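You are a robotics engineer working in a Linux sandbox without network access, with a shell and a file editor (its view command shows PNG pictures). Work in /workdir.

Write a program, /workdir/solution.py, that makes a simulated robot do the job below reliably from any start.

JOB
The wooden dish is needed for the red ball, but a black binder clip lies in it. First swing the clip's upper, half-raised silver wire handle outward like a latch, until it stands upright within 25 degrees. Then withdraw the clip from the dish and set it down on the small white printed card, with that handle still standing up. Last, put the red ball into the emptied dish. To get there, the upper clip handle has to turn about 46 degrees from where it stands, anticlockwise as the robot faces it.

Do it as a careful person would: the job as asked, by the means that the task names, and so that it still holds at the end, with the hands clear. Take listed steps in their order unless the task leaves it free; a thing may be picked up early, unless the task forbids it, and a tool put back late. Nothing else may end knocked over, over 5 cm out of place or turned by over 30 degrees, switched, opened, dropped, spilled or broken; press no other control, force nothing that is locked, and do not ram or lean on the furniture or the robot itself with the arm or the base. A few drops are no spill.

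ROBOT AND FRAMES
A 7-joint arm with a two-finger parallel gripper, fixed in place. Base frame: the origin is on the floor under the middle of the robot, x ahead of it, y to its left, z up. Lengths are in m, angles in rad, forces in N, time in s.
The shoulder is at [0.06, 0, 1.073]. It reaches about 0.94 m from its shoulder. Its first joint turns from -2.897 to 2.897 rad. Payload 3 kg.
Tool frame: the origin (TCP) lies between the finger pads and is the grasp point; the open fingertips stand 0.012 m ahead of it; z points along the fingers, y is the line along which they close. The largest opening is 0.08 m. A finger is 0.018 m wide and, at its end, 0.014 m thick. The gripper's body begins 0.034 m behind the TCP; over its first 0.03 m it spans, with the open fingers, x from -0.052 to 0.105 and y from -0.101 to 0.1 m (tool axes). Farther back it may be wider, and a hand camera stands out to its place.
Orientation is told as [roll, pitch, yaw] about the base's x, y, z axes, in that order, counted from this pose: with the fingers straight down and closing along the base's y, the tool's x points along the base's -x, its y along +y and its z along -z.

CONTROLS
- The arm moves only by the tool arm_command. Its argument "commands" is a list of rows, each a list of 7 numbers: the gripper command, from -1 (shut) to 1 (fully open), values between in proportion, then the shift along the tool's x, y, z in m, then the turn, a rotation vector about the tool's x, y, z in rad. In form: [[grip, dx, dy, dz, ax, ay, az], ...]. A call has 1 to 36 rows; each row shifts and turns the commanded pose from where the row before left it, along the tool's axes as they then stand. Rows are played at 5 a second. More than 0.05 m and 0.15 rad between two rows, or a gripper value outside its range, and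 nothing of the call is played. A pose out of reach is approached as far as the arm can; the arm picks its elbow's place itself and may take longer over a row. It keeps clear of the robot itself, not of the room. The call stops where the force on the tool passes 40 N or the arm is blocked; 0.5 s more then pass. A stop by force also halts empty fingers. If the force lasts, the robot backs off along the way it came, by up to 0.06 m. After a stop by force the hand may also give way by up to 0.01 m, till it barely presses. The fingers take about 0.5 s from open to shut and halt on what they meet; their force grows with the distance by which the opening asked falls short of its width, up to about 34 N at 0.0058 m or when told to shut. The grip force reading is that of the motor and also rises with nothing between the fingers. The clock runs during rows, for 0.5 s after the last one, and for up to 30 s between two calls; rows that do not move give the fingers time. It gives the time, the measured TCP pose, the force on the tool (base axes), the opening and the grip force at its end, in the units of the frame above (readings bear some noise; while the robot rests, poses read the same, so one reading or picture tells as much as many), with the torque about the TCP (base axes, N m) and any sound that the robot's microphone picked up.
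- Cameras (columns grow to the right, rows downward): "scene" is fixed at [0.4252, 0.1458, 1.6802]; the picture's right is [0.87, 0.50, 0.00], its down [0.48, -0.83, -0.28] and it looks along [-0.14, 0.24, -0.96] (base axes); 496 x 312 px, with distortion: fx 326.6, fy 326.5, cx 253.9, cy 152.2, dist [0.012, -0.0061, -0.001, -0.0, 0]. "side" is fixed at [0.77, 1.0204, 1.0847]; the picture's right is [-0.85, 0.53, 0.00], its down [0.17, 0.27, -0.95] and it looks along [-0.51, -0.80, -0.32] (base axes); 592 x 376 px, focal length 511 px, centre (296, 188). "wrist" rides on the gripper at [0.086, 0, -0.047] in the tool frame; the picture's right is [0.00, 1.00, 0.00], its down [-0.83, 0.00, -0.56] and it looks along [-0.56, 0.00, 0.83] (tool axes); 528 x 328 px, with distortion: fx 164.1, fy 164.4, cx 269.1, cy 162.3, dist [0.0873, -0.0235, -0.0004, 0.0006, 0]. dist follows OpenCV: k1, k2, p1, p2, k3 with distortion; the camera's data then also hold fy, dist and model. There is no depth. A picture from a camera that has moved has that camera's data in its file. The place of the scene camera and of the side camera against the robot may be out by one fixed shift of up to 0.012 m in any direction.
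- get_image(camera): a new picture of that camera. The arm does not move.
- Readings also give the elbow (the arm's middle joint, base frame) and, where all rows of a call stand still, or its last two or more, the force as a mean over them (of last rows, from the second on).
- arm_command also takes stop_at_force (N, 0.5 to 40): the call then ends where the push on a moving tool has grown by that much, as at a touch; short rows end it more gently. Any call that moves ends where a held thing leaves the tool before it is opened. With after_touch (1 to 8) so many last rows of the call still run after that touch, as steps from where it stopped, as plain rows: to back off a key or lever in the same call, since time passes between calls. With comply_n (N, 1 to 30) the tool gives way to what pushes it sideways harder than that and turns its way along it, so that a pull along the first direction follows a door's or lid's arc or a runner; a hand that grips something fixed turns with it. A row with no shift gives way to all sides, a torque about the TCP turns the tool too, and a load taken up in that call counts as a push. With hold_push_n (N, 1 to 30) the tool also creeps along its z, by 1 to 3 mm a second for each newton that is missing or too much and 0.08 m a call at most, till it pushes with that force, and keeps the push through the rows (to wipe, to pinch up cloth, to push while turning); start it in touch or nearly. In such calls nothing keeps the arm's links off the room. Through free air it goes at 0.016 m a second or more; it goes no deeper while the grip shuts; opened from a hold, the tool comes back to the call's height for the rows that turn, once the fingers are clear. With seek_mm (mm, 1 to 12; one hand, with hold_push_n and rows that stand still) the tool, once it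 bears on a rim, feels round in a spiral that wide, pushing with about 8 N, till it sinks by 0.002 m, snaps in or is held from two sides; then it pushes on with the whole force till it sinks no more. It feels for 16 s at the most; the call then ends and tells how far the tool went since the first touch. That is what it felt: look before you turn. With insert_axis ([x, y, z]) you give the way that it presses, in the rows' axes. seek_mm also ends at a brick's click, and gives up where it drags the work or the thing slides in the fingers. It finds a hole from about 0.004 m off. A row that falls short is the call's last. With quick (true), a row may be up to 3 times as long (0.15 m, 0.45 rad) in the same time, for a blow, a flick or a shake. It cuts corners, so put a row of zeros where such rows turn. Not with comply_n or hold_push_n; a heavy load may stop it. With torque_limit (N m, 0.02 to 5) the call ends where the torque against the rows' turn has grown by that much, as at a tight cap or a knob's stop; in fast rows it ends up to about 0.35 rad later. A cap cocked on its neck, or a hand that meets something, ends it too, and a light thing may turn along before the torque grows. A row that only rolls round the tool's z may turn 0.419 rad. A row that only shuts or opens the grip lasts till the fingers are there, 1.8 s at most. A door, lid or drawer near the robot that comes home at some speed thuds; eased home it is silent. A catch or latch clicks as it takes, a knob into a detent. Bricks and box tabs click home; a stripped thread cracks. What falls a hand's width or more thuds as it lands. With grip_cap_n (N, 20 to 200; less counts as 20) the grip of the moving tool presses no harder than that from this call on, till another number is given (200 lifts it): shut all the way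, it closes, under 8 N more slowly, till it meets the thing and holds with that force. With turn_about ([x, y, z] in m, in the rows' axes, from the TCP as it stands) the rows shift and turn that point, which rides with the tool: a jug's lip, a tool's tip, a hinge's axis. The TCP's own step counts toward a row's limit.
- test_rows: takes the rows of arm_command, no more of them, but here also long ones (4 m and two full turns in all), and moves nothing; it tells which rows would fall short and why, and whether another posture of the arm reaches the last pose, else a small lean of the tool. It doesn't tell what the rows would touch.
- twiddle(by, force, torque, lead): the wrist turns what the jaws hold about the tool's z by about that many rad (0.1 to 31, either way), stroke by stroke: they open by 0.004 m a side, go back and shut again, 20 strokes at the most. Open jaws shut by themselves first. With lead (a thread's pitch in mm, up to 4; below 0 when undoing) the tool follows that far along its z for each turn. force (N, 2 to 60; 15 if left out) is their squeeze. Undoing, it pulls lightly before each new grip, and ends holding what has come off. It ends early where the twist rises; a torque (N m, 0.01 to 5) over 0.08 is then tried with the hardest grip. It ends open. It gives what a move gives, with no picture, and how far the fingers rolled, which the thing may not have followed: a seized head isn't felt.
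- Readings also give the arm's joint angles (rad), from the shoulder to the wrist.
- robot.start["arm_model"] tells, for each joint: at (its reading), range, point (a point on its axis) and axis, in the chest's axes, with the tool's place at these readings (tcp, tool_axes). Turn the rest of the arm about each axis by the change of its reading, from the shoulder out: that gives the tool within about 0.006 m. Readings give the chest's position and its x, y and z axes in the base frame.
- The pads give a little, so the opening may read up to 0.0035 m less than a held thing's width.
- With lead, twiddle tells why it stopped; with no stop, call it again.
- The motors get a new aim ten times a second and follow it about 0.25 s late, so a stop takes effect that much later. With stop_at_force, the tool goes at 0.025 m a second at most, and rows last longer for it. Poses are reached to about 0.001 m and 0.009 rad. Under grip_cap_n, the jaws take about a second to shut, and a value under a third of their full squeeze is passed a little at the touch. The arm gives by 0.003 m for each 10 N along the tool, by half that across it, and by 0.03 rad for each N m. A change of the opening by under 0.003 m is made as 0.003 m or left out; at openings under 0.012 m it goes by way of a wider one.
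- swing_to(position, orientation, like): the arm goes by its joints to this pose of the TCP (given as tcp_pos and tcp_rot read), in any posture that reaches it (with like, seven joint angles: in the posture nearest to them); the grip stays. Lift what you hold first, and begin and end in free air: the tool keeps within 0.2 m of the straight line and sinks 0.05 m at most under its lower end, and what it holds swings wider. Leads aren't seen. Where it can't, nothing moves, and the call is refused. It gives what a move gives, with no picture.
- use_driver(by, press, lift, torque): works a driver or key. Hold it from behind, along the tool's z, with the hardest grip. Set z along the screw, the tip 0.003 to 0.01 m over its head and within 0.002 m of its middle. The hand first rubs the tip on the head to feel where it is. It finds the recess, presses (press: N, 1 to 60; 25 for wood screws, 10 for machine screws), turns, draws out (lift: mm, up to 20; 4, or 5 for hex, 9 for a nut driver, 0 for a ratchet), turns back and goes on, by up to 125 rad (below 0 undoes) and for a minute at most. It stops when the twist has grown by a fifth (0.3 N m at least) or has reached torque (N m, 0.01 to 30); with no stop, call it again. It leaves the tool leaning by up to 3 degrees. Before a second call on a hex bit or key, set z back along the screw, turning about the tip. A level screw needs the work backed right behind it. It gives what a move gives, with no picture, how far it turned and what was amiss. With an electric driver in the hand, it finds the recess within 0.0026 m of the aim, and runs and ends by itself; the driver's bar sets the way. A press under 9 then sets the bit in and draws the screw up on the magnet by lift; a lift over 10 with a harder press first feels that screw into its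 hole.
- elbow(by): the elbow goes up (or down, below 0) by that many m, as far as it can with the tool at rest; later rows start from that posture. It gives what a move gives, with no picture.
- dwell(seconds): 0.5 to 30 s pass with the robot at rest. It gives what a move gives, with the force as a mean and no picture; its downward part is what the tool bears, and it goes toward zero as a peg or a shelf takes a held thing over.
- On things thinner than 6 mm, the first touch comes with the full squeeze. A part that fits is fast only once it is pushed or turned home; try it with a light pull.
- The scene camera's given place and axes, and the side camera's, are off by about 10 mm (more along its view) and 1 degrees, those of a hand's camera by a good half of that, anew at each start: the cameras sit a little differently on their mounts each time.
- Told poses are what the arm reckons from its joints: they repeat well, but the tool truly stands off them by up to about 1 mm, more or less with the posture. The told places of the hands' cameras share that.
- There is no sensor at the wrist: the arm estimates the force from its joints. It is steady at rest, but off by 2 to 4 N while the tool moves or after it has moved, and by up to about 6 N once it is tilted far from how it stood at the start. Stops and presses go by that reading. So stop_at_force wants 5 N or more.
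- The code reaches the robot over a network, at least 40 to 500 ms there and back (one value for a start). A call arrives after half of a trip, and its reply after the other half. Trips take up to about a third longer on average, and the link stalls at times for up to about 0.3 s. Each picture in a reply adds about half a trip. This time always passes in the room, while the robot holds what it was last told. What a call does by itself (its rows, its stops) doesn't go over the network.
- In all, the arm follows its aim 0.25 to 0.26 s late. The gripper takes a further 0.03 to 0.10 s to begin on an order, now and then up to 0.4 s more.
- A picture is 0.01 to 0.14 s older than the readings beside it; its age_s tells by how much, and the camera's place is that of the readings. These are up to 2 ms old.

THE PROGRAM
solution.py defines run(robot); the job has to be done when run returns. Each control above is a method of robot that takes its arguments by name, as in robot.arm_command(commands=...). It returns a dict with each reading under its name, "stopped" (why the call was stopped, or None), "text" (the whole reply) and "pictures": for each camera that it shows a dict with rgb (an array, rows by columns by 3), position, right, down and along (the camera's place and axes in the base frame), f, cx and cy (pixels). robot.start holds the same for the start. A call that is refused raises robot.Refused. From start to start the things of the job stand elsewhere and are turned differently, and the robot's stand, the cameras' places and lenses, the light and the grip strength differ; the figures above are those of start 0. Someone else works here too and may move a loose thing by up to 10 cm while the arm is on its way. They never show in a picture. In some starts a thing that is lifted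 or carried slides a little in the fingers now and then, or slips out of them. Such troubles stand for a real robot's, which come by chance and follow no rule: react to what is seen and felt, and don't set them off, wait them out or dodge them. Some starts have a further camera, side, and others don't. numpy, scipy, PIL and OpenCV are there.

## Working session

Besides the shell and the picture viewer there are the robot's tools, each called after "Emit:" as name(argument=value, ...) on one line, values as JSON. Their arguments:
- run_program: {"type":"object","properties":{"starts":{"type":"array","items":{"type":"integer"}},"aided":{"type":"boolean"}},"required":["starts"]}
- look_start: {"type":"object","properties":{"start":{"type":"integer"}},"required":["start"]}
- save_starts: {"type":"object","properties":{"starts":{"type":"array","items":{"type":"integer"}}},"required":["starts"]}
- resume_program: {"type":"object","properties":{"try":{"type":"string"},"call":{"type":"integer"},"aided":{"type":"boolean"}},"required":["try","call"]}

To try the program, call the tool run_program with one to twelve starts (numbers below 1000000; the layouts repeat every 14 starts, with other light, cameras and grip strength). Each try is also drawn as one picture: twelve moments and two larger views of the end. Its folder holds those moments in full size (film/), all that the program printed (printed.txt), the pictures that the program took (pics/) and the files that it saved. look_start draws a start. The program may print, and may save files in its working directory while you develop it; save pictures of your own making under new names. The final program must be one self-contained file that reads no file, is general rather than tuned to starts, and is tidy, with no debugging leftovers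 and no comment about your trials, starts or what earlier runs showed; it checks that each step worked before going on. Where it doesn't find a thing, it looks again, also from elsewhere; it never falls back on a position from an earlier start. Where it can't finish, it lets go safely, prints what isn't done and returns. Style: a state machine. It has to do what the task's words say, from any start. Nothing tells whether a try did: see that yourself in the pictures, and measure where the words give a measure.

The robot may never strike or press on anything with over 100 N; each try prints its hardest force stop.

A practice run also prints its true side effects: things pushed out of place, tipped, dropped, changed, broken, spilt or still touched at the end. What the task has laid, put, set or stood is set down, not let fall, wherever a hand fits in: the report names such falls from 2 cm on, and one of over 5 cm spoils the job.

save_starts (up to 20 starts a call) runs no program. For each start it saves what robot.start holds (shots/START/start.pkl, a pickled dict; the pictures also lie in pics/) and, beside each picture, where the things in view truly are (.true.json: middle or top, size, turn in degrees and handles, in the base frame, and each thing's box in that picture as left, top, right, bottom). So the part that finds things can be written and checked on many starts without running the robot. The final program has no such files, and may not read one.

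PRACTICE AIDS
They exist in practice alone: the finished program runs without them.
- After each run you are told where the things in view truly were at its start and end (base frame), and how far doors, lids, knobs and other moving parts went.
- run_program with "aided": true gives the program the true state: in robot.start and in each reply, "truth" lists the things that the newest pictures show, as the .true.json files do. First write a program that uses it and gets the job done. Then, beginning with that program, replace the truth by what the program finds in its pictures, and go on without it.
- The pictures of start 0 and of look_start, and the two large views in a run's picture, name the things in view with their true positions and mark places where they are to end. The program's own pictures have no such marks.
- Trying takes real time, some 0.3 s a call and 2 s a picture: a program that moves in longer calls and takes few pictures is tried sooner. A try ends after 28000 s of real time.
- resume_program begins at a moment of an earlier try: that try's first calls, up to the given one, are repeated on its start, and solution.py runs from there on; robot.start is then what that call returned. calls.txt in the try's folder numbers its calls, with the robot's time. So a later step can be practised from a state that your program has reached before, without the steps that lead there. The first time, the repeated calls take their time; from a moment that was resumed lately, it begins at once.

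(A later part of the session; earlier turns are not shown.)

```bash
cd /workdir && cat src/30_clip.py src/40_card.py src/50_ball.py
```

```text
# ---------------------------------------------------------------- the clip

class Clip:
    """The clip's hinge, the way its handles point, its body's tilt and the upper handle's elevation."""

    def __init__(self, values, support=None):
        self.values = np.array(values, float)
        self.hinge = self.values[:3]
        self.yaw, self.tilt, self.handle = self.values[3:]
        self.support = support

    @property
    def is_sure(self):
        return self.support["body"] > 0.3 and self.support["lower"] > 0.27

    @property
    def middle(self):
        return self.hinge - CLIP_LENGTH / 2 * heading(self.yaw)

    @property
    def outline(self):
        """The corners of a box round the body."""
        box = corners((-CLIP_LENGTH, 0.001), (-CLIP_HALF_WIDTH, CLIP_HALF_WIDTH), (0, CLIP_HEIGHT))
        return self.hinge + (box - HINGE_HEIGHT * UP) @ turn(self.yaw * UP).T

    def on_handle(self, distance):
        return self.hinge + distance * (np.cos(self.handle) * heading(self.yaw) + np.sin(self.handle) * UP)

    def carried(self, before, after):
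        """Where it is once the hand that holds it has gone from one pose to the other."""
        rotation = after.axes @ before.axes.T
        along = rotation @ heading(self.yaw)
        rise = np.arcsin(along[2])
        return Clip([*(after.at + rotation @ (self.hinge - before.at)), azimuth(along), self.tilt - rise, self.handle + rise])


def strokes(lines, spacing=0.0026):
    """Points along straight lines, each with its line's direction and facing."""
    rows = []
    for start, end, facing in lines:
        run = np.subtract(end, start)
        count = max(3, round(np.linalg.norm(run) / spacing))
        rows += [(start + run * (i + 0.5) / count, unit(run), facing) for i in range(count)]
    return np.array(rows, float).transpose(1, 0, 2)


def body_lines():
    front, back, low = 0.001, -CLIP_LENGTH, -HINGE_HEIGHT
    top, lip, half = CLIP_HEIGHT + low, 0.0012 + low, CLIP_HALF_WIDTH
    lines = [((front, -half, lip), (front, half, lip), UP), ((back, -half, top), (back, half, top), UP),
             ((back, -half, low), (back, half, low), (-1, 0, -0.3))]
    for side in (-1, 1):
        lines += [((0, side * half, lip), (back, side * half, top), UP),
                  ((back / 3, side * half, low), (back, side * half, low), (0, side, -0.3)),
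                  ((back, side * half, low), (back, side * half, top), (-0.7, 0.7 * side, -0.3))]
    return strokes(lines)


def wire_lines(height):
    return strokes([((a[0], side * a[1], height), (b[0], side * b[1], height), (0, 0, 0))
                    for side in (-1, 1) for a, b in zip(WIRE_BENDS, WIRE_BENDS[1:])])


CLIP_PARTS = {"body": body_lines(), "lower": wire_lines(0.001 - HINGE_HEIGHT), "upper": wire_lines(0.0)}


def line_support(view, points, directions, is_wire, step):
    """From 0 to 1: how clearly an edge, or a thin wire, runs through each point; and whether it is in sight."""
    pixels = view.project(points)
    across = step * unit(view.project(points + 0.001 * directions) - pixels)[..., ::-1] * [1, -1]
    left, right = sample(view.smooth, pixels - across), sample(view.smooth, pixels + across)
    contrast = np.linalg.norm(left - right, axis=-1) / 2
    if is_wire:
        ridge = np.linalg.norm(sample(view.smooth, pixels) - (left + right) / 2, axis=-1)
        contrast = 2 * np.maximum(ridge - 0.8 * contrast, 0)
    return contrast / (contrast + 16), view.shows(pixels)


def clip_support(views, poses, part, slack=0.0, thinning=1):
    """For each row of poses, the mean support that the views give to one part of the clip."""
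    pitch = -poses[:, 5] if part == "upper" else poses[:, 4]
    axes = Rotation.from_euler("ZY", np.c_[poses[:, 3], pitch]).as_matrix()
    points, directions, facings = (rows[::thinning] @ axes.transpose(0, 2, 1) for rows in CLIP_PARTS[part])
    points = points + poses[:, None, :3]
    total, count = 0.0, 1e-3
    for view in views:
        support, shown = line_support(view, points, directions, part != "body", (1.2 if part == "body" else 1.7) + slack)
        facing = np.sum(facings * (view.at - points), axis=-1) >= 0
        total = total + np.sum(np.where(shown, support, 0.1) * facing, axis=1)
        count = count + np.sum(facing, axis=1)
    return total / count


def climb(merit, start, spread, rounds=9, tries=80):
    """The values near start with the highest merit, by a random search that narrows: (values, merit)."""
    random = np.random.default_rng(0)
    values = np.array(start, float)
    spread = np.diag(spread) if np.ndim(spread) == 1 else np.array(spread)
    for size in np.geomspace(1.0, 0.08, rounds):
        steps = size * random.normal(size=(tries, len(spread))) * (random.random((tries, len(spread))) < 0.6)
        trials = np.vstack([values, values + steps @ spread])
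        merits = merit(trials)
        values = trials[np.argmax(merits)]
    return values, float(np.max(merits))


def refine_clip(views, clip, spread):
    """Fit the whole clip near a guess."""
    def merit(poses):
        return sum(clip_support(views, poses, part) for part in CLIP_PARTS)
    values = climb(merit, clip.values, spread)[0]
    return Clip(values, {part: float(clip_support(views, values[None], part)[0]) for part in CLIP_PARTS})


def with_best_handle(views, values):
    poses = np.tile(values, (70, 1))
    poses[:, 5] = rad(np.linspace(14, 152, 70))
    return Clip(poses[np.argmax(clip_support(views, poses, "upper"))])


def dark_places(views, middle, reach):
    """Places within reach of middle that are dark enough, in some view, for the clip's body to lie there."""
    plans = [Plan(view, middle + 0.007 * UP, reach, 0.003) for view in views]
    shade = np.min([blur(plan.rgb[..., 0], 1) / (np.percentile(plan.rgb[..., 0], 85) + 1) for plan in plans], axis=0)
    places = plans[0].points - 0.007 * UP
    inside = np.linalg.norm(places - middle, axis=-1) <= reach
    return places[inside][np.argsort(shade[inside])[:900]]


def find_clip(views, middle, reach):
    """The best fit of a clip that lies on the level of middle, with its body within reach of it."""
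    poses = np.array([[*(place + HINGE_HEIGHT * UP + CLIP_LENGTH / 2 * heading(yaw)), yaw, 0, 0]
                      for place in dark_places(views, middle, reach) for yaw in rad(np.arange(-180, 180, 12))])
    rough = np.concatenate([clip_support(views, chunk, "body", slack=1.5, thinning=4)
                            for chunk in np.array_split(poses, len(poses) // 4000 + 1)])

    def merit(trials):
        return 2 * clip_support(views, trials, "body", 0.4, 2) + clip_support(views, trials, "lower", 0.4, 2)
    fits = []
    for _ in range(12):
        guess = poses[np.argmax(rough)]
        fits.append(climb(merit, guess, [0.002, 0.002, 0.001, 0.1, 0, 0], rounds=6))
        alike = (np.linalg.norm(poses[:, :2] - guess[:2], axis=1) < 0.006) & (abs(wrap(poses[:, 3] - guess[3])) < 0.4)
        rough[alike] = -1
    values = max(fits, key=lambda fit: fit[1])[0]
    return refine_clip(views, with_best_handle(views, values), [0.0007, 0.0007, 0.0007, 0.03, 0, 0.04])


def held_clip(view, clip):
    """Fit the clip that hangs in the fingers: it may have slid along, tipped or twisted since this guess."""
    along = heading(clip.yaw)
    spread = np.array([[*(0.003 * along), 0, 0, 0], [*(0.003 * UP), 0, 0, 0], [*(0.001 * np.cross(UP, along)), 0, 0, 0],
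                       [*(0.004 * unit(view.at - clip.hinge)), 0, 0, 0], [0, 0, 0, 0.06, 0, 0],
                       [*(-0.1 * PINCH_DISTANCE * along), 0, 0.1, -0.1]])
    rough = climb(lambda poses: clip_support([view], poses, "body", 1.5, 2), clip.values, 1.5 * spread, 6, 200)[0]
    fits = [refine_clip([view], Clip(guess), 0.5 * spread) for guess in (clip.values, rough)]
    return max(fits, key=lambda fit: 2 * fit.support["body"] + fit.support["lower"])


# ---------------------------------------------------------------- the card

class Card:
    """The card's middle and the way its printed heading lies from there."""

    def __init__(self, middle, yaw):
        self.middle, self.yaw = middle, yaw

    def margin(self, points):
        """How far inside the card's edges the outermost of these points lies."""
        local = (np.atleast_2d(points) - self.middle) @ turn(self.yaw * UP)
        return float(np.min(CARD_HALF - abs(local[:, :2])))


def print_match(ink, seen, cell, yaw):
    """At each cell, the correlation of the ink round it with the print of a card that lay there."""
    steps = np.arange(-round(0.05 / cell), round(0.05 / cell) + 1) * cell
    x, y = np.meshgrid(steps, steps)
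    along, across = x * np.cos(yaw) + y * np.sin(yaw), y * np.cos(yaw) - x * np.sin(yaw)

    def patch(start, end, half):
        inside = np.minimum(np.minimum(along - start, end - along), half - abs(across))
        return ramp(inside, -0.003, 0.003).astype(np.float32)
    area = patch(-CARD_HALF[0] - 0.004, CARD_HALF[0] + 0.004, CARD_HALF[1] + 0.004)
    pattern = sum(darkness * patch(*where) for *where, darkness in CARD_PRINT)
    pattern = area * (pattern - np.average(pattern, weights=area))
    area /= area.sum()
    spread = cv2.filter2D(ink ** 2, -1, area) - cv2.filter2D(ink, -1, area) ** 2
    match = cv2.filter2D(ink, -1, pattern / np.sqrt(np.sum(pattern ** 2) * np.count_nonzero(area)))
    return np.maximum(match, 0) / np.sqrt(np.maximum(spread, 0) + 0.0002) * cv2.filter2D(seen, -1, area)


def outline_match(plan, pale, yaw):
    """At each cell, how much of a card's outline round it is paler inside than outside."""
    round_it = [(x * CARD_HALF[0], y * CARD_HALF[1], 0) for x, y in ((1, -1), (1, 1), (-1, 1), (-1, -1), (1, -1))]
    sides = [(a, b, np.cross(unit(np.subtract(b, a)), UP)) for a, b in zip(round_it, round_it[1:])]
    points, _, normals = strokes(sides, 0.012) @ turn(yaw * UP).T
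    rises = [plan.shifted(pale, *(point - 0.004 * normal)[:2]) - plan.shifted(pale, *(point + 0.004 * normal)[:2])
             for point, normal in zip(points, normals)]
    return np.mean(ramp(np.array(rises), 0.0, 0.03), axis=0)


def spot_card(view, middle, reach, yaws=rad(np.arange(0, 180, 10))):
    """The best match of the white printed card on the level of middle: (score, card)."""
    plan = Plan(view, middle, reach + 0.06, 0.003)
    rgb = blur(plan.rgb, 0.5) + 8
    paper = cv2.morphologyEx(rgb, cv2.MORPH_CLOSE, np.ones((5, 5), np.uint8))
    seen = cv2.erode(plan.seen.astype(np.float32), np.ones((3, 3), np.uint8))
    ink = np.minimum(1 - rgb.sum(axis=-1) / paper.sum(axis=-1), 0.4) * seen
    logs = np.log(paper)
    colour = np.ptp(logs, axis=-1)
    pale = logs[..., 0] - 0.8 * logs[..., 1] - 2 * np.maximum(colour - 0.4, 0)
    white = ramp(blur(colour, 4), 0.6, 0.4) * (np.linalg.norm(plan.points - middle, axis=-1) < reach + 0.002)
    best = (-1.0, None)
    for yaw in yaws:
        outline = white * (0.3 + 0.7 * outline_match(plan, pale, yaw))
        for way in (yaw, yaw - np.pi):
            score = outline * print_match(ink, seen, plan.cell, way)
            index = np.unravel_index(np.argmax(score), score.shape)
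            if score[index] > best[0]:
                best = float(score[index]), Card(plan.points[index], way)
    return best


def clutter(views, card, points):
    """The share of these points that hang over something else than the bare table round the card."""
    shares = []
    for view in views:
        bare = np.median(sample(view.smooth, view.project(card.middle + 0.05 * RING)), axis=0)
        pixels = view.project(level(points) + card.middle[2] * UP)
        colours = sample(view.smooth, pixels)
        other = (abs(woodiness(colours) - woodiness(bare)) > 0.15) | (colours.sum(axis=-1) < 0.4 * bare.sum())
        shares.append(np.mean(other & view.shows(pixels)))
    return float(np.mean(shares)) if shares else 0.0


# ---------------------------------------------------------------- the ball

def red_patches(view):
    """The convex outline of each red patch, and the share of it that is red."""
    red, green, blue = np.moveaxis(view.smooth, -1, 0)
    redness = cv2.resize((red - green) / (red + green + 10) * (red > blue), None, fx=3, fy=3)
    disc = cv2.getStructuringElement(cv2.MORPH_ELLIPSE, (9, 9))
    for least in (0.42, 0.55):
        mask = cv2.morphologyEx((redness > least).astype(np.uint8), cv2.MORPH_OPEN, disc)
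        for contour in cv2.findContours(mask, cv2.RETR_EXTERNAL, cv2.CHAIN_APPROX_NONE)[0]:
            if len(contour) >= 30:
                hull = cv2.convexHull(contour)
                ring = np.vstack([hull[:, 0], hull[:1, 0]])
                run = np.r_[0, np.cumsum(np.linalg.norm(np.diff(ring, axis=0), axis=1))]
                even = np.linspace(0, run[-1], 48, endpoint=False)
                outline = np.stack([np.interp(even, run, ring[:, k]) for k in (0, 1)], axis=1)
                yield (outline - 1) / 3, cv2.contourArea(contour) / cv2.contourArea(hull)


def spot_balls(view, table):
    """Round red things of the ball's size that lie on or just over the table, best first: (score, place)."""
    found = []
    for outline, filled in red_patches(view):
        shown = view.shows(outline, 1)
        if np.mean(shown) < 0.55:
            continue
        rays = view.rays(outline[shown])
        ray = unit(np.linalg.lstsq(rays, np.ones(len(rays)), rcond=None)[0])
        angles = np.arccos(np.minimum(rays @ ray, 1))
        distance = (table + BALL_RADIUS + 0.003 - view.at[2]) / min(ray[2], -1e-3)
        size = np.sin(np.mean(angles) + 0.7 / view.focal[0]) * distance / BALL_RADIUS
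        score = (ramp(np.std(angles) / np.mean(angles), 0.15, 0.03) * ramp(abs(np.log(size)), 0.35, 0.08)
                 * ramp(filled, 0.65, 0.9))
        if score > 0.1:
            found.append((float(score), view.at + distance * ray))
    return sorted(found, key=lambda ball: -ball[0])
```

```bash
cd /workdir && cat src/60_arm.py dev_tail.py tools.py
```

```text
# ---------------------------------------------------------------- the arm

class Trouble(Exception):
    """A step did not work out; the message says how."""


def bearing(point):
    """The direction from the shoulder to a point."""
    return azimuth(point - SHOULDER)


def lean_toward(direction, angle):
    """The rotation vector that tips the wrist toward a level direction."""
    return np.cross(UP, heading(direction)) * angle


def wrist_allows(yaw, point):
    return abs(wrap(yaw - bearing(point) - WRIST_MIDDLE)) < WRIST_PLAY


class Pose:
    """A place of the TCP with the tool's axes. At yaw 0 the hand's camera is on the -x side."""

    def __init__(self, at, axes):
        self.at, self.axes = np.array(at, float), axes

    @classmethod
    def of(cls, at, yaw, lean=(0, 0, 0)):
        return cls(at, turn(lean) @ turn(yaw * UP) @ FINGERS_DOWN)

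    @property
    def lean(self):
        back = -self.axes[:, 2]
        return unit(np.cross(UP, back)) * np.arccos(min(back[2], 1.0))

    @property
    def yaw(self):
        """Counted so that it runs without a jump over the whole play of the wrist."""
        return wrap(azimuth(turn(-self.lean) @ -self.axes[:, 0]), bearing(self.at) + WRIST_MIDDLE)

    def shifted(self, by):
        return Pose(self.at + by, self.axes)

    def at_height(self, height):
        return Pose([*self.at[:2], height], self.axes)

    def backed(self, distance):
        return self.shifted(-distance * self.axes[:, 2])

    def turned(self, vector, about):
        return Pose(about + turn(vector) @ (self.at - about), turn(vector) @ self.axes)

    def points(self, local):
        return self.at + local @ self.axes.T

    def steps_to(self, goal, stride, angle):
        yaws, leans = (self.yaw, goal.yaw), (self.lean, goal.lean)
        turning = abs(yaws[1] - yaws[0]) + np.linalg.norm(leans[1] - leans[0])
        count = int(max(np.linalg.norm(goal.at - self.at) / stride, turning / angle)) + 1
        return [Pose.of(*(a + (b - a) * (i + 1) / count for a, b in ((self.at, goal.at), yaws, leans)))
                for i in range(count)]


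class Arm:
    """Moves the hand through base-frame poses, and checks that it got there."""

    def __init__(self, robot):
        self.robot = robot
        self.reading = robot.start
        self.grip = float(np.clip(2 * self.gap / FULL_OPENING - 1, -1, 1))

    @property
    def pose(self):
        return Pose(self.reading["tcp_pos"], tool_axes(self.reading))

    @property
    def gap(self):
        return self.reading["finger_gap"]

    def _steps(self, poses, stride, angle):
        return [step for a, b in zip([self.pose, *poses], poses) for step in a.steps_to(b, stride, angle)]

    def _rows(self, steps):
        return [[self.grip, *(a.axes.T @ (b.at - a.at)).tolist(),
                 *Rotation.from_matrix(a.axes.T @ b.axes).as_rotvec().tolist()]
                for a, b in zip([self.pose, *steps], steps)]

    def _play(self, rows, **options):
        self.reading = self.robot.arm_command(commands=rows, **options)
        return self.reading["stopped"]

    def reaches(self, poses):
        """Whether the arm gets through these poses, with a little to spare."""
        if not all(wrist_allows(pose.yaw, pose.at) for pose in poses):
            return False
        farther = [pose.shifted(0.005 * unit(pose.at - SHOULDER)) for pose in poses]
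        return "would fall short" not in self.robot.test_rows(commands=self._rows(self._steps(farther, 0.3, 0.8)))

    def feel_to(self, *poses, stride=FREE_STRIDE, force=None):
        """Go through the poses until something ends the move; return why it ended early, if it did."""
        steps = self._steps(poses, stride, 0.12)
        steps.append(steps[-1])
        options = {"stop_at_force": force} if force else {}
        for first in range(0, len(steps), 36):
            stopped = self._play(self._rows(steps[first:first + 36]), **options)
            if stopped:
                return stopped
        return None

    def move(self, *poses, stride=FREE_STRIDE, force=None):
        stopped = self.feel_to(*poses, stride=stride, force=force)
        if stopped:
            raise Trouble(f"a move was stopped: {stopped}")
        miss = np.linalg.norm(self.pose.at - poses[-1].at)
        if miss > 0.004 or Rotation.from_matrix(self.pose.axes.T @ poses[-1].axes).magnitude() > 0.06:
            raise Trouble(f"a move fell short by {miss:.3f} m")

    def open_to(self, opening):
        self.grip = 2 * opening / FULL_OPENING - 1
        if abs(self.gap - opening) > 0.002:
            self._play([[self.grip, 0, 0, 0, 0, 0, 0]])

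    def shut_on(self, width, name):
        self.grip = -1.0
        self._play([[self.grip, 0, 0, 0, 0, 0, 0]], grip_cap_n=GRIP_FORCE)
        if abs(self.gap - width) > 0.005:
            raise Trouble(f"the fingers shut to {self.gap:.3f} m, so they do not hold {name}")

    def wait(self, seconds):
        self.reading = self.robot.dwell(seconds=seconds)


# ---- development recorder
import pickle as _pk, functools as _ft, time as _tm
def _log(*a): print(*a,file=open('log.txt','a'))
def _fmt(x):
    if isinstance(x,Clip): return 'Clip(%s yaw %.1f tilt %.1f handle %.1f %s)'%(np.round(x.hinge,4),*np.degrees(x.values[3:]),{k:round(v,2) for k,v in (x.support or {}).items()})
    if isinstance(x,Card): return 'Card(%s %.0f)'%(np.round(x.middle,3),np.degrees(x.yaw))
    if isinstance(x,Pose): return 'Pose(%s yaw %.0f lean %s)'%(np.round(x.at,4),np.degrees(x.yaw),np.round(np.degrees(x.lean[:2])))
    if isinstance(x,(tuple,list)): return '['+', '.join(_fmt(y) for y in x[:3])+']'
    if isinstance(x,(np.ndarray,float)): return str(np.round(x,4))
    return str(x)
def _traced(f,name):
    def g(*a,**k):
        r=f(*a,**k); _log('    ',name,_fmt(r)); return r
    return g
for _n in ('fit_rim','find_clip','held_clip','spot_card','spot_balls'): globals()[_n]=_traced(globals()[_n],_n)
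Job.choose=_traced(Job.choose,'choose')
def _state(f,name):
    def g(self):
        _log('STATE',name,'t',self.arm.reading['time'],'table',_fmt(self.table)); return f(self)
    return g
for _n in Job.AFTER_TROUBLE: setattr(Job,_n,_state(getattr(Job,_n),_n))
_play=Arm._play
def _p(self,rows,**o):
    s=_play(self,rows,**o); r=self.reading
    _log('  move',len(rows),o,_fmt(self.pose),'gap',r['finger_gap'],'F',r['wrist_force'],'q4,7',r['joint angles'][3],r['joint angles'][6],'STOP '+s if s else '',r.get('sound','')); return s
Arm._play=_p
_wv=Job.wrist_view; _cnt=[0]
def _w(self):
    o=self.robot.get_image(camera='wrist'); _cnt[0]+=1
    _pk.dump((o['pictures']['wrist'],{k:v for k,v in self.arm.reading.items() if k!='pictures'},self.mount.error,self.mount.offsets),open('v%02d.pkl'%_cnt[0],'wb'))
    _log('  picture',_cnt[0],[(t['name'][:8],t.get('pivot',t.get('centre',t.get('top'))),t.get('now',t.get('yaw')),t.get('tilt')) for t in o.get('truth',[]) if t['name'][:5]!='lower'])
    return View(o['pictures']['wrist'],self.mount,self.arm.reading)
Job.wrist_view=_w
import pickle, json, numpy as np, cv2
def load(s):
    d=pickle.load(open(f'/workdir/shots/{s}/start.pkl','rb'))
    T={}
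    for c in d['pictures']:
        for t in json.load(open(f'/workdir/shots/{s}/pics/000_{c}.true.json'))['things']:
            key=t['name']+('_top' if 'top' in t else '')
            T[key]=t
    return d,T
def proj(p,P):
    P=np.atleast_2d(P)-np.asarray(p['position'])
    x=P@np.asarray(p['right']);y=P@np.asarray(p['down']);z=P@np.asarray(p['along'])
    x=x/z;y=y/z
    if 'dist' in p:
        k1,k2,p1,p2,k3=p['dist'];r2=x*x+y*y
        k=1+k1*r2+k2*r2**2+k3*r2**3
        x,y=x*k+2*p1*x*y+p2*(r2+2*x*x), y*k+p1*(r2+2*y*y)+2*p2*x*y
    return np.stack([p['f']*x+p['cx'],p.get('fy',p['f'])*y+p['cy']],-1)
import glob,os
def sheet(ims,cols,path='/workdir/pics/z.png',scale=1.0,labels=None):
    ims=[np.ascontiguousarray(i[:,:,::-1]) if i.ndim==3 else cv2.cvtColor(i,cv2.COLOR_GRAY2BGR) for i in ims]
    h=max(i.shape[0] for i in ims); w=max(i.shape[1] for i in ims)
    ims=[cv2.copyMakeBorder(i,0,h-i.shape[0],0,w-i.shape[1],0) for i in ims]
    if scale!=1: ims=[cv2.resize(i,None,fx=scale,fy=scale,interpolation=cv2.INTER_CUBIC if scale>1 else cv2.INTER_AREA) for i in ims]
    if labels:
        for i,l in zip(ims,labels): cv2.putText(i,str(l),(3,14),0,0.5,(0,255,255),1)
    while len(ims)%cols: ims.append(ims[0]*0)
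    cv2.imwrite(path,np.vstack([np.hstack(ims[i:i+cols]) for i in range(0,len(ims),cols)]))
def pk(run,tag,cam='wrist',k=0):
    return pickle.load(open(sorted(glob.glob(f'/workdir/runs/{run}/*_{tag}_{cam}.pkl'))[k],'rb'))
RUNS=['003_start1','003_start12']+[f'004_start{i}' for i in range(2,12)]
np.set_printoptions(suppress=True,precision=2,linewidth=200)
def exact_dish(T):
    g=0.05/2**.5; o=np.array([0.4596,0.6293]); d=np.array(T['wooden dish_top']['top'][:2])
    return np.r_[o+np.round((d-o)/g)*g,0.779]
def calview(run,tag,k=0,cam='wrist',_c={}):
    import sol
    if not _c: _c.update(pickle.load(open('/workdir/cal.pkl','rb')))
    x,off=_c[run]; m=sol.Mount(); m.error=x[:6].copy(); m.offsets=list(off)
    p,d,T=pk(run,tag,cam,k)
    return sol.View(p,m,d),T,x[6:9]
def crop(v,P,half=40,scale=5,lines=None,gain=1.0):
    c=np.round(v.project(P)).astype(int); im=np.clip(v.rgb*gain,0,255).astype(np.uint8)
    im=cv2.copyMakeBorder(im,half,half,half,half,0)[c[1]:c[1]+2*half,c[0]:c[0]+2*half]
    im=cv2.resize(im,None,fx=scale,fy=scale,interpolation=cv2.INTER_CUBIC)
    for L,col in lines or []:
        q=(v.project(L)-c+half+0.5)*scale-0.5
        for a in q: cv2.circle(im,tuple(int(t) for t in np.round(a)),1,col,-1)
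    return im
def dv(run,n):
    import sol
    p,d,e,o=pickle.load(open(f'/workdir/runs/{run}/v{n:02d}.pkl','rb')); m=sol.Mount(); m.error=e; m.offsets=list(o)
    return sol.View(p,m,d)
```

```bash
cd /workdir && cat src/70_job.py
```

```text
# ---------------------------------------------------------------- the job

class Job:
    """The state machine. Each state is a method that returns the name of the next one, or raises Trouble."""

    AFTER_TROUBLE = {
        "find_dish": "find_dish", "study_dish": "find_dish",
        "seek_clip": "find_dish", "inspect_clip": "seek_clip", "swing_handle": "inspect_clip",
        "find_card": "find_card", "pick_clip": "inspect_clip", "carry_clip": "inspect_clip",
        "set_clip_down": "inspect_clip",
        "find_ball": "find_ball", "pick_ball": "find_ball", "carry_ball": "find_ball",
        "set_ball_down": "find_ball", "check_ball": "find_ball",
    }
    MOST_VISITS = 12
    MOST_TROUBLES = 5

    def __init__(self, robot):
        self.robot = robot
        self.arm = Arm(robot)
        self.mount = Mount()
        self.home = self.arm.pose
        self.first_views = {name: View(picture) for name, picture in robot.start["pictures"].items() if name != "wrist"}
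        self.table = self.rim = self.clip = self.card = self.ball = None
        self.card_views = []
        self.carried = None
        self.handle_is_up = self.clip_is_placed = self.ball_is_placed = False

    def run(self):
        state, visits, troubles = "find_dish", Counter(), Counter()
        while state != "done" and visits[state] < self.MOST_VISITS and troubles[state] < self.MOST_TROUBLES:
            visits[state] += 1
            try:
                state = getattr(self, state)()
            except (Trouble, self.robot.Refused) as trouble:
                print(f"{state}: {trouble}")
                troubles[state] += 1
                self.let_go()
                if troubles[state] < self.MOST_TROUBLES:
                    state = self.AFTER_TROUBLE[state]
        self.let_go()
        self.report()

    def report(self):
        steps = ((self.handle_is_up, "standing the clip's handle upright"),
                 (self.clip_is_placed, "setting the clip on the card"),
                 (self.ball_is_placed, "putting the ball into the dish"))
        left = [name for done, name in steps if not done]
        print("Not done: " + "; ".join(left) if left else "Done.")

    # ---- the dish

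    def find_dish(self):
        def spot(view):
            heights = np.arange(0.55, 1.0, 0.03) if self.rim is None else [self.rim[2]]
            score, rim = max((spot_dish(view, view.on_plane(view.middle, height), 0.7)
                              for height in heights if height < view.at[2] - 0.1), key=lambda found: found[0])
            return rim if score > 0.55 else None

        def confirm(guess):
            yaw = bearing(guess)
            view = self.look_from(Pose.of(guess - 0.15 * heading(yaw) + 0.23 * UP, yaw))
            score, rim = max((spot_dish(view, guess + rise * UP, 0.2) for rise in np.arange(-0.1, 0.121, 0.01)),
                             key=lambda found: found[0])
            return fit_rim([view], rim, free="height") if score > 0.55 else None

        self.rim = self.search("the dish", spot, confirm)
        self.table = self.rim[2] - RIM_HEIGHT
        return "study_dish"

    def study_dish(self):
        """Look into the dish from several sides: that gives its place, how the camera sits, and the clip."""
        target, yaw = self.rim - 0.005 * UP, bearing(self.rim)
        views = [self.look_at(target, yaw + rad(way), rad(pitch), rad(lean))
                 for way, pitch, lean in ((90, 20, 15), (0, 0, 15), (-80, 0, 20), (-90, 25, 8))]
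        rim = fit_rim(views, self.rim, free="mount")
        if rim is None:
            raise Trouble("the views do not agree on the dish's place")
        self.rim, self.table = rim, rim[2] - RIM_HEIGHT
        clip = find_clip(views, self.on_table(rim, DISH_FLOOR), 0.03)
        if not clip.is_sure:
            return "seek_clip"
        self.clip, self.table = clip, clip.hinge[2] - HINGE_HEIGHT - DISH_FLOOR
        return self.next_for_clip()

    # ---- the clip

    def next_for_clip(self):
        self.handle_is_up = abs(self.clip.handle - UPRIGHT) < UPRIGHT_PLAY
        self.clip_is_placed = (self.card is not None and not self.in_dish(self.clip.middle)
                               and self.card.margin(self.clip.outline) > -0.001)
        if not self.handle_is_up:
            return "swing_handle"
        if not self.clip_is_placed:
            return "find_card"
        return "done" if self.ball_is_placed else "find_ball"

    def seek_clip(self):
        """Look widely round the place where the clip was last."""
        around = self.on_table(self.rim if self.clip is None else self.clip.middle)
        views = [self.look_at(around, bearing(around) + way, rad(15), distance=0.2) for way in rad([-70, 70])]
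        if self.in_dish(around):
            rim = fit_rim(views, self.rim)
            if rim is None or apart(rim, self.rim) > 0.005:
                return "find_dish"
        clip = find_clip(views, around, 0.13)
        if clip.support["body"] < 0.3:
            raise Trouble("the clip is not in sight")
        self.clip = clip
        return "inspect_clip"

    def inspect_clip(self):
        """Two slanting looks from one side show where the clip lies and how its handle stands."""
        guess = self.clip
        target = self.on_table(guess.hinge, 0.018)
        pairs = [[guess.yaw + side * way for way in rad([50, 130])] for side in (1, -1)]
        yaws = min((pair for pair in pairs if all(wrist_allows(yaw, target) for yaw in pair)),
                   key=lambda pair: max(self.turn_to(yaw, target) for yaw in pair))
        views = [self.look_at(target, yaw) for yaw in sorted(yaws, key=lambda yaw: self.turn_to(yaw, target))]
        clip = find_clip(views, self.on_table(guess.middle, DISH_FLOOR * self.in_dish(target)), 0.018)
        if not clip.is_sure:
            raise Trouble("the clip does not lie flat where it should be")
        self.clip = clip
        if abs(wrap(clip.yaw - guess.yaw)) > rad(25):
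            return "inspect_clip"
        if self.card is not None and not self.in_dish(target):
            self.check_card(views)
        return self.next_for_clip()

    def pinch_poses(self, leans):
        """Poses with the handle's loop between the pads, the plainest first; a roll toward the robot adds reach."""
        clip = self.clip
        at, along = clip.on_handle(PINCH_DISTANCE), heading(clip.yaw)
        roll_axis = along * np.sign(along @ lean_toward(bearing(at) + np.pi, 1))
        for flip in (0, np.pi):
            for roll in rad([0, 5, 9, 12]):
                for lean in leans:
                    yield Pose.of(at, clip.yaw + flip, roll * roll_axis).turned(lean_toward(clip.yaw, lean), at)

    def pinch_handle(self, pinch):
        self.arm.open_to(PINCH_OPENING)
        seen = refine_clip([self.look_from(pinch.backed(0.05))], self.clip, [0.002, 0.002, 0, 0.03, 0, 0])
        if not seen.is_sure or apart(seen.hinge, self.clip.hinge) > 0.003:
            raise Trouble("the clip is no longer where it was")
        self.arm.move(pinch, stride=0.005, force=12)
        self.arm.shut_on(LOOP_WIDTH, "the handle's loop")

    def swing_handle(self):
        """Pinch the loop across its width and turn the hand about the clip's hinge."""
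        clip = self.clip
        swing = UPRIGHT + SWING_EXTRA * np.sign(UPRIGHT - clip.handle) - clip.handle

        def stroke(pinch):
            return [pinch.turned(lean_toward(clip.yaw, -angle), clip.hinge) for angle in np.linspace(0, swing, 12)]
        pinches = self.pinch_poses(swing - rad([9, 4, 16, 25]))
        poses = self.choose("the handle", (stroke(pinch) for pinch in pinches))
        self.pinch_handle(poses[0])
        self.arm.move(*poses[1:], force=18)
        self.release(PINCH_OPENING)
        return "inspect_clip"

    def pick_clip(self):
        pinches = self.pinch_poses(rad([0, 10, -10, 20, -20]))
        pinch, = self.choose("the clip", ([pinch] for pinch in pinches))
        self.pinch_handle(pinch)
        self.carried, self.clip_is_placed = "clip", False
        self.carry_clip_to(self.arm.pose.shifted((self.table + CLIP_CARRY - self.clip.hinge[2]) * UP), force=15)
        self.look_at_held_clip()
        return "carry_clip"

    def carry_clip(self):
        """Bring the clip over the card, and see that the card is still there."""
        options = sorted(self.card.yaw + rad(np.arange(0, 360, 15)), key=self.awkwardness)
        over, _ = self.choose("the card", ([self.hand_for(yaw, CLIP_CARRY), self.hand_for(yaw, HINGE_HEIGHT)]
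                                           for yaw in options))
        self.carry_clip_to(over)
        card = self.card
        self.check_card([self.look_at_held_clip()], may_be_hidden=True)
        return "set_clip_down" if self.card is card else "carry_clip"

    def set_clip_down(self):
        down = self.hand_for(self.clip.yaw, HINGE_HEIGHT, self.clip.tilt if abs(self.clip.tilt) > rad(6) else 0)
        self.carry_clip_to(down.shifted(0.018 * UP), force=12)
        self.look_at_held_clip()
        self.lower(self.hand_for(self.clip.yaw, HINGE_HEIGHT))
        self.release(PINCH_OPENING)
        return "inspect_clip"

    def hand_for(self, yaw, height, tilt=0.0):
        """The hand's pose that brings the held clip over the card: at this yaw, its hinge so high, this tilt undone."""
        hinge = self.clip.hinge
        goal = self.on_table(self.card.middle, height) + HINGE_PAST_MIDDLE * heading(yaw)
        righted = self.arm.pose.turned(lean_toward(self.clip.yaw, -tilt), hinge)
        return righted.turned((yaw - self.clip.yaw) * UP, hinge).shifted(goal - hinge)

    def awkwardness(self, yaw):
        """Lowest where the clip lies along the card, the hand hangs over bare table, and little turning is needed."""
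        hand = self.hand_for(yaw, HINGE_HEIGHT)
        crowding = clutter(self.card_views, self.card, hand.points(HAND_SHADOW))
        return abs(np.sin(yaw - self.card.yaw)) + 6 * crowding + 0.1 * abs(hand.yaw - self.arm.pose.yaw)

    def carry_clip_to(self, pose, force=None):
        before = self.arm.pose
        try:
            self.arm.move(pose, stride=CARRY_STRIDE, force=force)
        finally:
            self.clip = self.clip.carried(before, self.arm.pose)
        self.check_grip(LOOP_WIDTH)

    def look_at_held_clip(self):
        """The clip may slide in the fingers: measure how it hangs now."""
        view = self.wrist_view()
        seen = held_clip(view, self.clip)
        if seen.support["body"] > 0.35:
            self.clip = seen
        return view

    # ---- the card

    def find_card(self):
        def spot(view):
            score, card = spot_card(view, self.on_table(self.rim), 0.6)
            return card.middle if score > 0.6 else None

        def confirm(guess):
            views = []
            for way in rad([-60, 30, 120]):
                views.append(self.look_at(self.on_table(guess), bearing(guess) + way, distance=0.19))
                score, card = spot_card(views[-1], self.on_table(guess), 0.13)
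                if score > 0.45 and len(views) > 1 and apart(card.middle, guess) < 0.006:
                    self.card_views = views
                    return card
                guess = card.middle if score > 0.45 else guess
            return None

        self.card = self.search("the card", spot, confirm, None if self.card is None else self.card.middle)
        return "pick_clip"

    def check_card(self, views, may_be_hidden=False):
        """With the clip on or over it: follow the card if it shows elsewhere, and forget it if it has gone."""
        for view in views:
            view.cover(self.clip.outline)
        here = max(spot_card(view, self.card.middle, 0.003, [self.card.yaw])[0] for view in views)
        score, card = max((spot_card(view, self.card.middle, 0.13) for view in views), key=lambda found: found[0])
        if score > max(0.45, here + 0.1) and apart(card.middle, self.card.middle) > 0.005:
            self.card = card
        elif here < 0.1 and not may_be_hidden:
            self.card = None

    # ---- the ball

    def ball_yaws(self, ball):
        """The hand comes from the dish's side, with its camera toward the dish if the wrist allows that."""
        yaw = azimuth(ball - self.rim) if apart(ball, self.rim) > 0.2 else bearing(ball)
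        return [yaw + way for way in rad([0, 20, -20, 40, -40, 60, -60]) if wrist_allows(yaw + way, ball)]

    def ball_near(self, view, place, reach):
        balls = [ball for score, ball in spot_balls(view, self.table) if score > 0.35 and apart(ball, place) < reach]
        return balls[0] if balls else None

    def find_ball(self):
        def spot(view):
            return self.ball_near(view, SHOULDER, 0.9)

        def confirm(guess):
            yaw = self.ball_yaws(guess)[0]
            stand = Pose.of(self.on_table(guess, 0.15) - 0.05 * heading(yaw), yaw)
            self.travel(stand.shifted(-0.06 * heading(yaw)))
            self.arm.move(stand, force=15)
            return self.ball_near(self.wrist_view(), guess, 0.25)

        self.ball_is_placed = False
        self.arm.open_to(FULL_OPENING)
        self.ball = self.search("the ball", spot, confirm, self.ball)
        return "check_ball" if self.in_dish(self.ball) else "pick_ball"

    def pick_ball(self):
        self.arm.open_to(BALL_OPENING)
        for _ in range(3):
            at, away = self.on_table(self.ball, BALL_GRASP), bearing(self.ball)
            grasp, = self.choose("the ball", ([Pose.of(at, yaw, lean_toward(away, -lean))]
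                                              for lean in rad([0, 8, 15]) for yaw in self.ball_yaws(at)))
            self.arm.move(grasp.at_height(self.table + 0.09), force=15)
            aim, self.ball = self.ball, self.ball_near(self.wrist_view(), self.ball, 0.13)
            if self.ball is None:
                raise Trouble("the ball is no longer where it was")
            if apart(self.ball, aim) < 0.008:
                break
        else:
            raise Trouble("the ball does not lie still")
        grasp = grasp.shifted(level(self.ball - aim))
        self.arm.move(grasp.shifted(0.04 * UP), grasp, stride=0.005, force=12)
        self.arm.shut_on(BALL_WIDTH, "the ball")
        self.carried = "ball"
        self.carry_ball_through([grasp.at_height(self.table + BALL_CARRY)], force=15)
        return "carry_ball"

    def ball_rest(self):
        """The hand's pose with the ball on the middle of the dish's floor."""
        at, away = self.on_table(self.rim, DISH_FLOOR + BALL_RADIUS + 0.001), bearing(self.rim)
        return self.choose("the dish", ([Pose.of(at, away, lean_toward(away, -lean))] for lean in rad([0, 8, 15, 20])))[0]

    def carry_ball(self):
        """Bring the ball low over the table to the dish, rising where it passes the clip."""
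        over = self.ball_rest().at_height(self.table + BALL_CARRY)
        way = self.arm.pose.at_height(over.at[2]).steps_to(over, 0.8 * CARRY_STRIDE, 0.1)
        self.carry_ball_through([step.shifted(0.02 * ramp(apart(step.at, self.clip.hinge), 0.085, 0.05) * UP)
                                 for step in way])
        view = self.wrist_view()
        view.cover(self.arm.pose.points(corners(*[(-0.018, 0.018)] * 3)))
        rim = fit_rim([view], self.rim)
        if rim is None:
            self.rim = self.search_with_ball()
            return "carry_ball"
        shift, self.rim = apart(rim, self.rim), rim
        return "set_ball_down" if shift < 0.01 else "carry_ball"

    def search_with_ball(self):
        """Find the dish again without lifting the ball: by the fixed cameras, and by turning the hand."""
        for way in rad([90, -90]):
            self.carry_ball_through([Pose.of(self.arm.pose.at, bearing(self.arm.pose.at) + way)])
            for view in (self.wrist_view(), *self.fixed_views()):
                score, rim = spot_dish(view, self.rim, 0.25)
                if score > 0.55:
                    return rim
        raise Trouble("the dish is not in sight")

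    def carry_ball_through(self, poses, force=None):
        try:
            self.arm.move(*poses, stride=CARRY_STRIDE, force=force)
        finally:
            self.ball = self.on_table(self.arm.pose.at, BALL_RADIUS)
        self.check_grip(BALL_WIDTH)

    def set_ball_down(self):
        rest = self.ball_rest()
        self.carry_ball_through([rest.shifted(0.035 * UP), rest.shifted(0.015 * UP)], force=12)
        self.lower(rest)
        self.release(BALL_RELEASE)
        return "check_ball"

    def check_ball(self):
        for way in rad([0, 70]):
            view = self.look_at(self.rim, bearing(self.rim) + way, rad(20))
            rim = fit_rim([view], self.rim)
            if rim is not None and self.ball_near(view, rim, DISH_RADIUS - 0.012) is not None:
                self.rim, self.ball_is_placed = rim, True
                return "inspect_clip"
        raise Trouble("the ball is not seen in the dish")

    # ---- shared by the states

    def on_table(self, point, height=0.0):
        return np.array([*point[:2], self.table + height])

    def in_dish(self, point):
        return apart(point, self.rim) < DISH_RADIUS

    def turn_to(self, yaw, point):
        return abs(Pose.of(point, yaw).yaw - self.arm.pose.yaw)

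    def hand_is_clear(self, pose):
        """Whether the gripper's body stays off the table and the dish."""
        if self.table is None:
            return True
        rim = (self.rim + DISH_RADIUS * RING - pose.at) @ pose.axes
        under = np.all((rim[:, :2] > HAND_BODY.min(axis=0)[:2] - 0.005) & (rim[:, :2] < HAND_BODY.max(axis=0)[:2] + 0.005), axis=1)
        return (pose.points(HAND_BODY)[:, 2].min() > self.table + 0.006
                and bool(np.all(rim[under, 2] > HAND_BODY[:, 2].max() + 0.005)))

    def choose(self, name, options):
        """The first list of poses that the hand can take."""
        for poses in options:
            if all(self.hand_is_clear(pose) for pose in poses) and self.arm.reaches(poses):
                return poses
        raise Trouble(f"{name} is out of reach")

    def travel(self, goal):
        """Go there with the empty hand, keeping above the things on the table."""
        here = self.arm.pose
        floor = min(here.at[2], goal.at[2]) if self.table is None else self.table + TRAVEL_HEIGHT
        way = [pose.at_height(floor) for pose in (here, goal) if pose.at[2] < floor - 0.002]
        self.arm.move(*way, goal)

    def wrist_view(self):
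        return View(self.robot.get_image(camera="wrist")["pictures"]["wrist"], self.mount, self.arm.reading)

    def fixed_views(self):
        return (View(self.robot.get_image(camera=name)["pictures"][name]) for name in self.first_views)

    def look_from(self, pose):
        self.travel(pose)
        return self.wrist_view()

    def look_at(self, target, yaw, pitch=0.0, lean=0.0, distance=0.15):
        """A picture with the target in its middle; the hand leans farther toward the robot where reach needs it."""
        def stand(extra):
            axes = Pose.of(target, yaw, lean_toward(yaw, pitch) + lean_toward(bearing(target), -lean - extra)).axes
            sight, at = axes @ CAMERA_ALONG, target - axes @ CAMERA_AT
            return [Pose(at - sight * max(distance, (at[2] - self.table - TRAVEL_HEIGHT) / sight[2]), axes)]
        self.arm.open_to(max(self.arm.gap, PINCH_OPENING))
        return self.look_from(*self.choose("a place to look from", map(stand, rad([0, 8, 16, 26]))))

    def outlooks(self):
        """Pictures of the whole table, with the hand in ever new places."""
        yield from self.first_views.values()
        yield from self.fixed_views()
        for way in rad([0, -25, 25, -50]):
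            yaw = bearing(self.home.at if self.rim is None else self.rim) + way
            stand = Pose.of([*(SHOULDER + 0.4 * heading(yaw))[:2], self.home.at[2]], yaw)
            if self.arm.reaches([stand]):
                yield self.look_from(stand)
                yield from self.fixed_views()

    def search(self, name, spot, confirm, last_place=None):
        """Take guesses from the outlooks until a close look confirms one."""
        for guess in chain([last_place], map(spot, self.outlooks())):
            if guess is not None and 0.25 < apart(guess, SHOULDER) < 0.95:
                found = confirm(guess)
                if found is not None:
                    return found
        raise Trouble(f"{name} is not in sight")

    def check_grip(self, width):
        if self.arm.gap < 0.4 * width:
            raise Trouble(f"the {self.carried} has slipped out of the fingers")

    def lower(self, goal):
        """Go down until the held thing rests, or to the goal."""
        before = self.arm.pose
        self.arm.feel_to(goal, stride=0.0015, force=6)
        if self.carried == "clip":
            self.clip = self.clip.carried(before, self.arm.pose)

    def release(self, opening):
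        self.arm.open_to(opening)
        self.carried = None
        self.arm.move(self.arm.pose.shifted(0.04 * UP), stride=0.005, force=15)

    def let_go(self):
        """Set down what the hand still carries, open it and lift it clear."""
        if self.table is None:
            return
        try:
            if self.carried and self.arm.gap > 0.005:
                self.lower(self.arm.pose.at_height(self.table + BALL_RADIUS))
            elif self.carried:
                self.arm.wait(2.0)
            self.carried = None
            if self.arm.grip < 0:
                self.arm.open_to(max(PINCH_OPENING, self.arm.gap + 0.008))
            if self.arm.pose.at[2] < self.table + TRAVEL_HEIGHT:
                self.arm.feel_to(self.arm.pose.at_height(self.table + TRAVEL_HEIGHT), stride=0.01)
        except self.robot.Refused as refusal:
            print(f"could not let go: {refusal}")


def run(robot):
    Job(robot).run()
```

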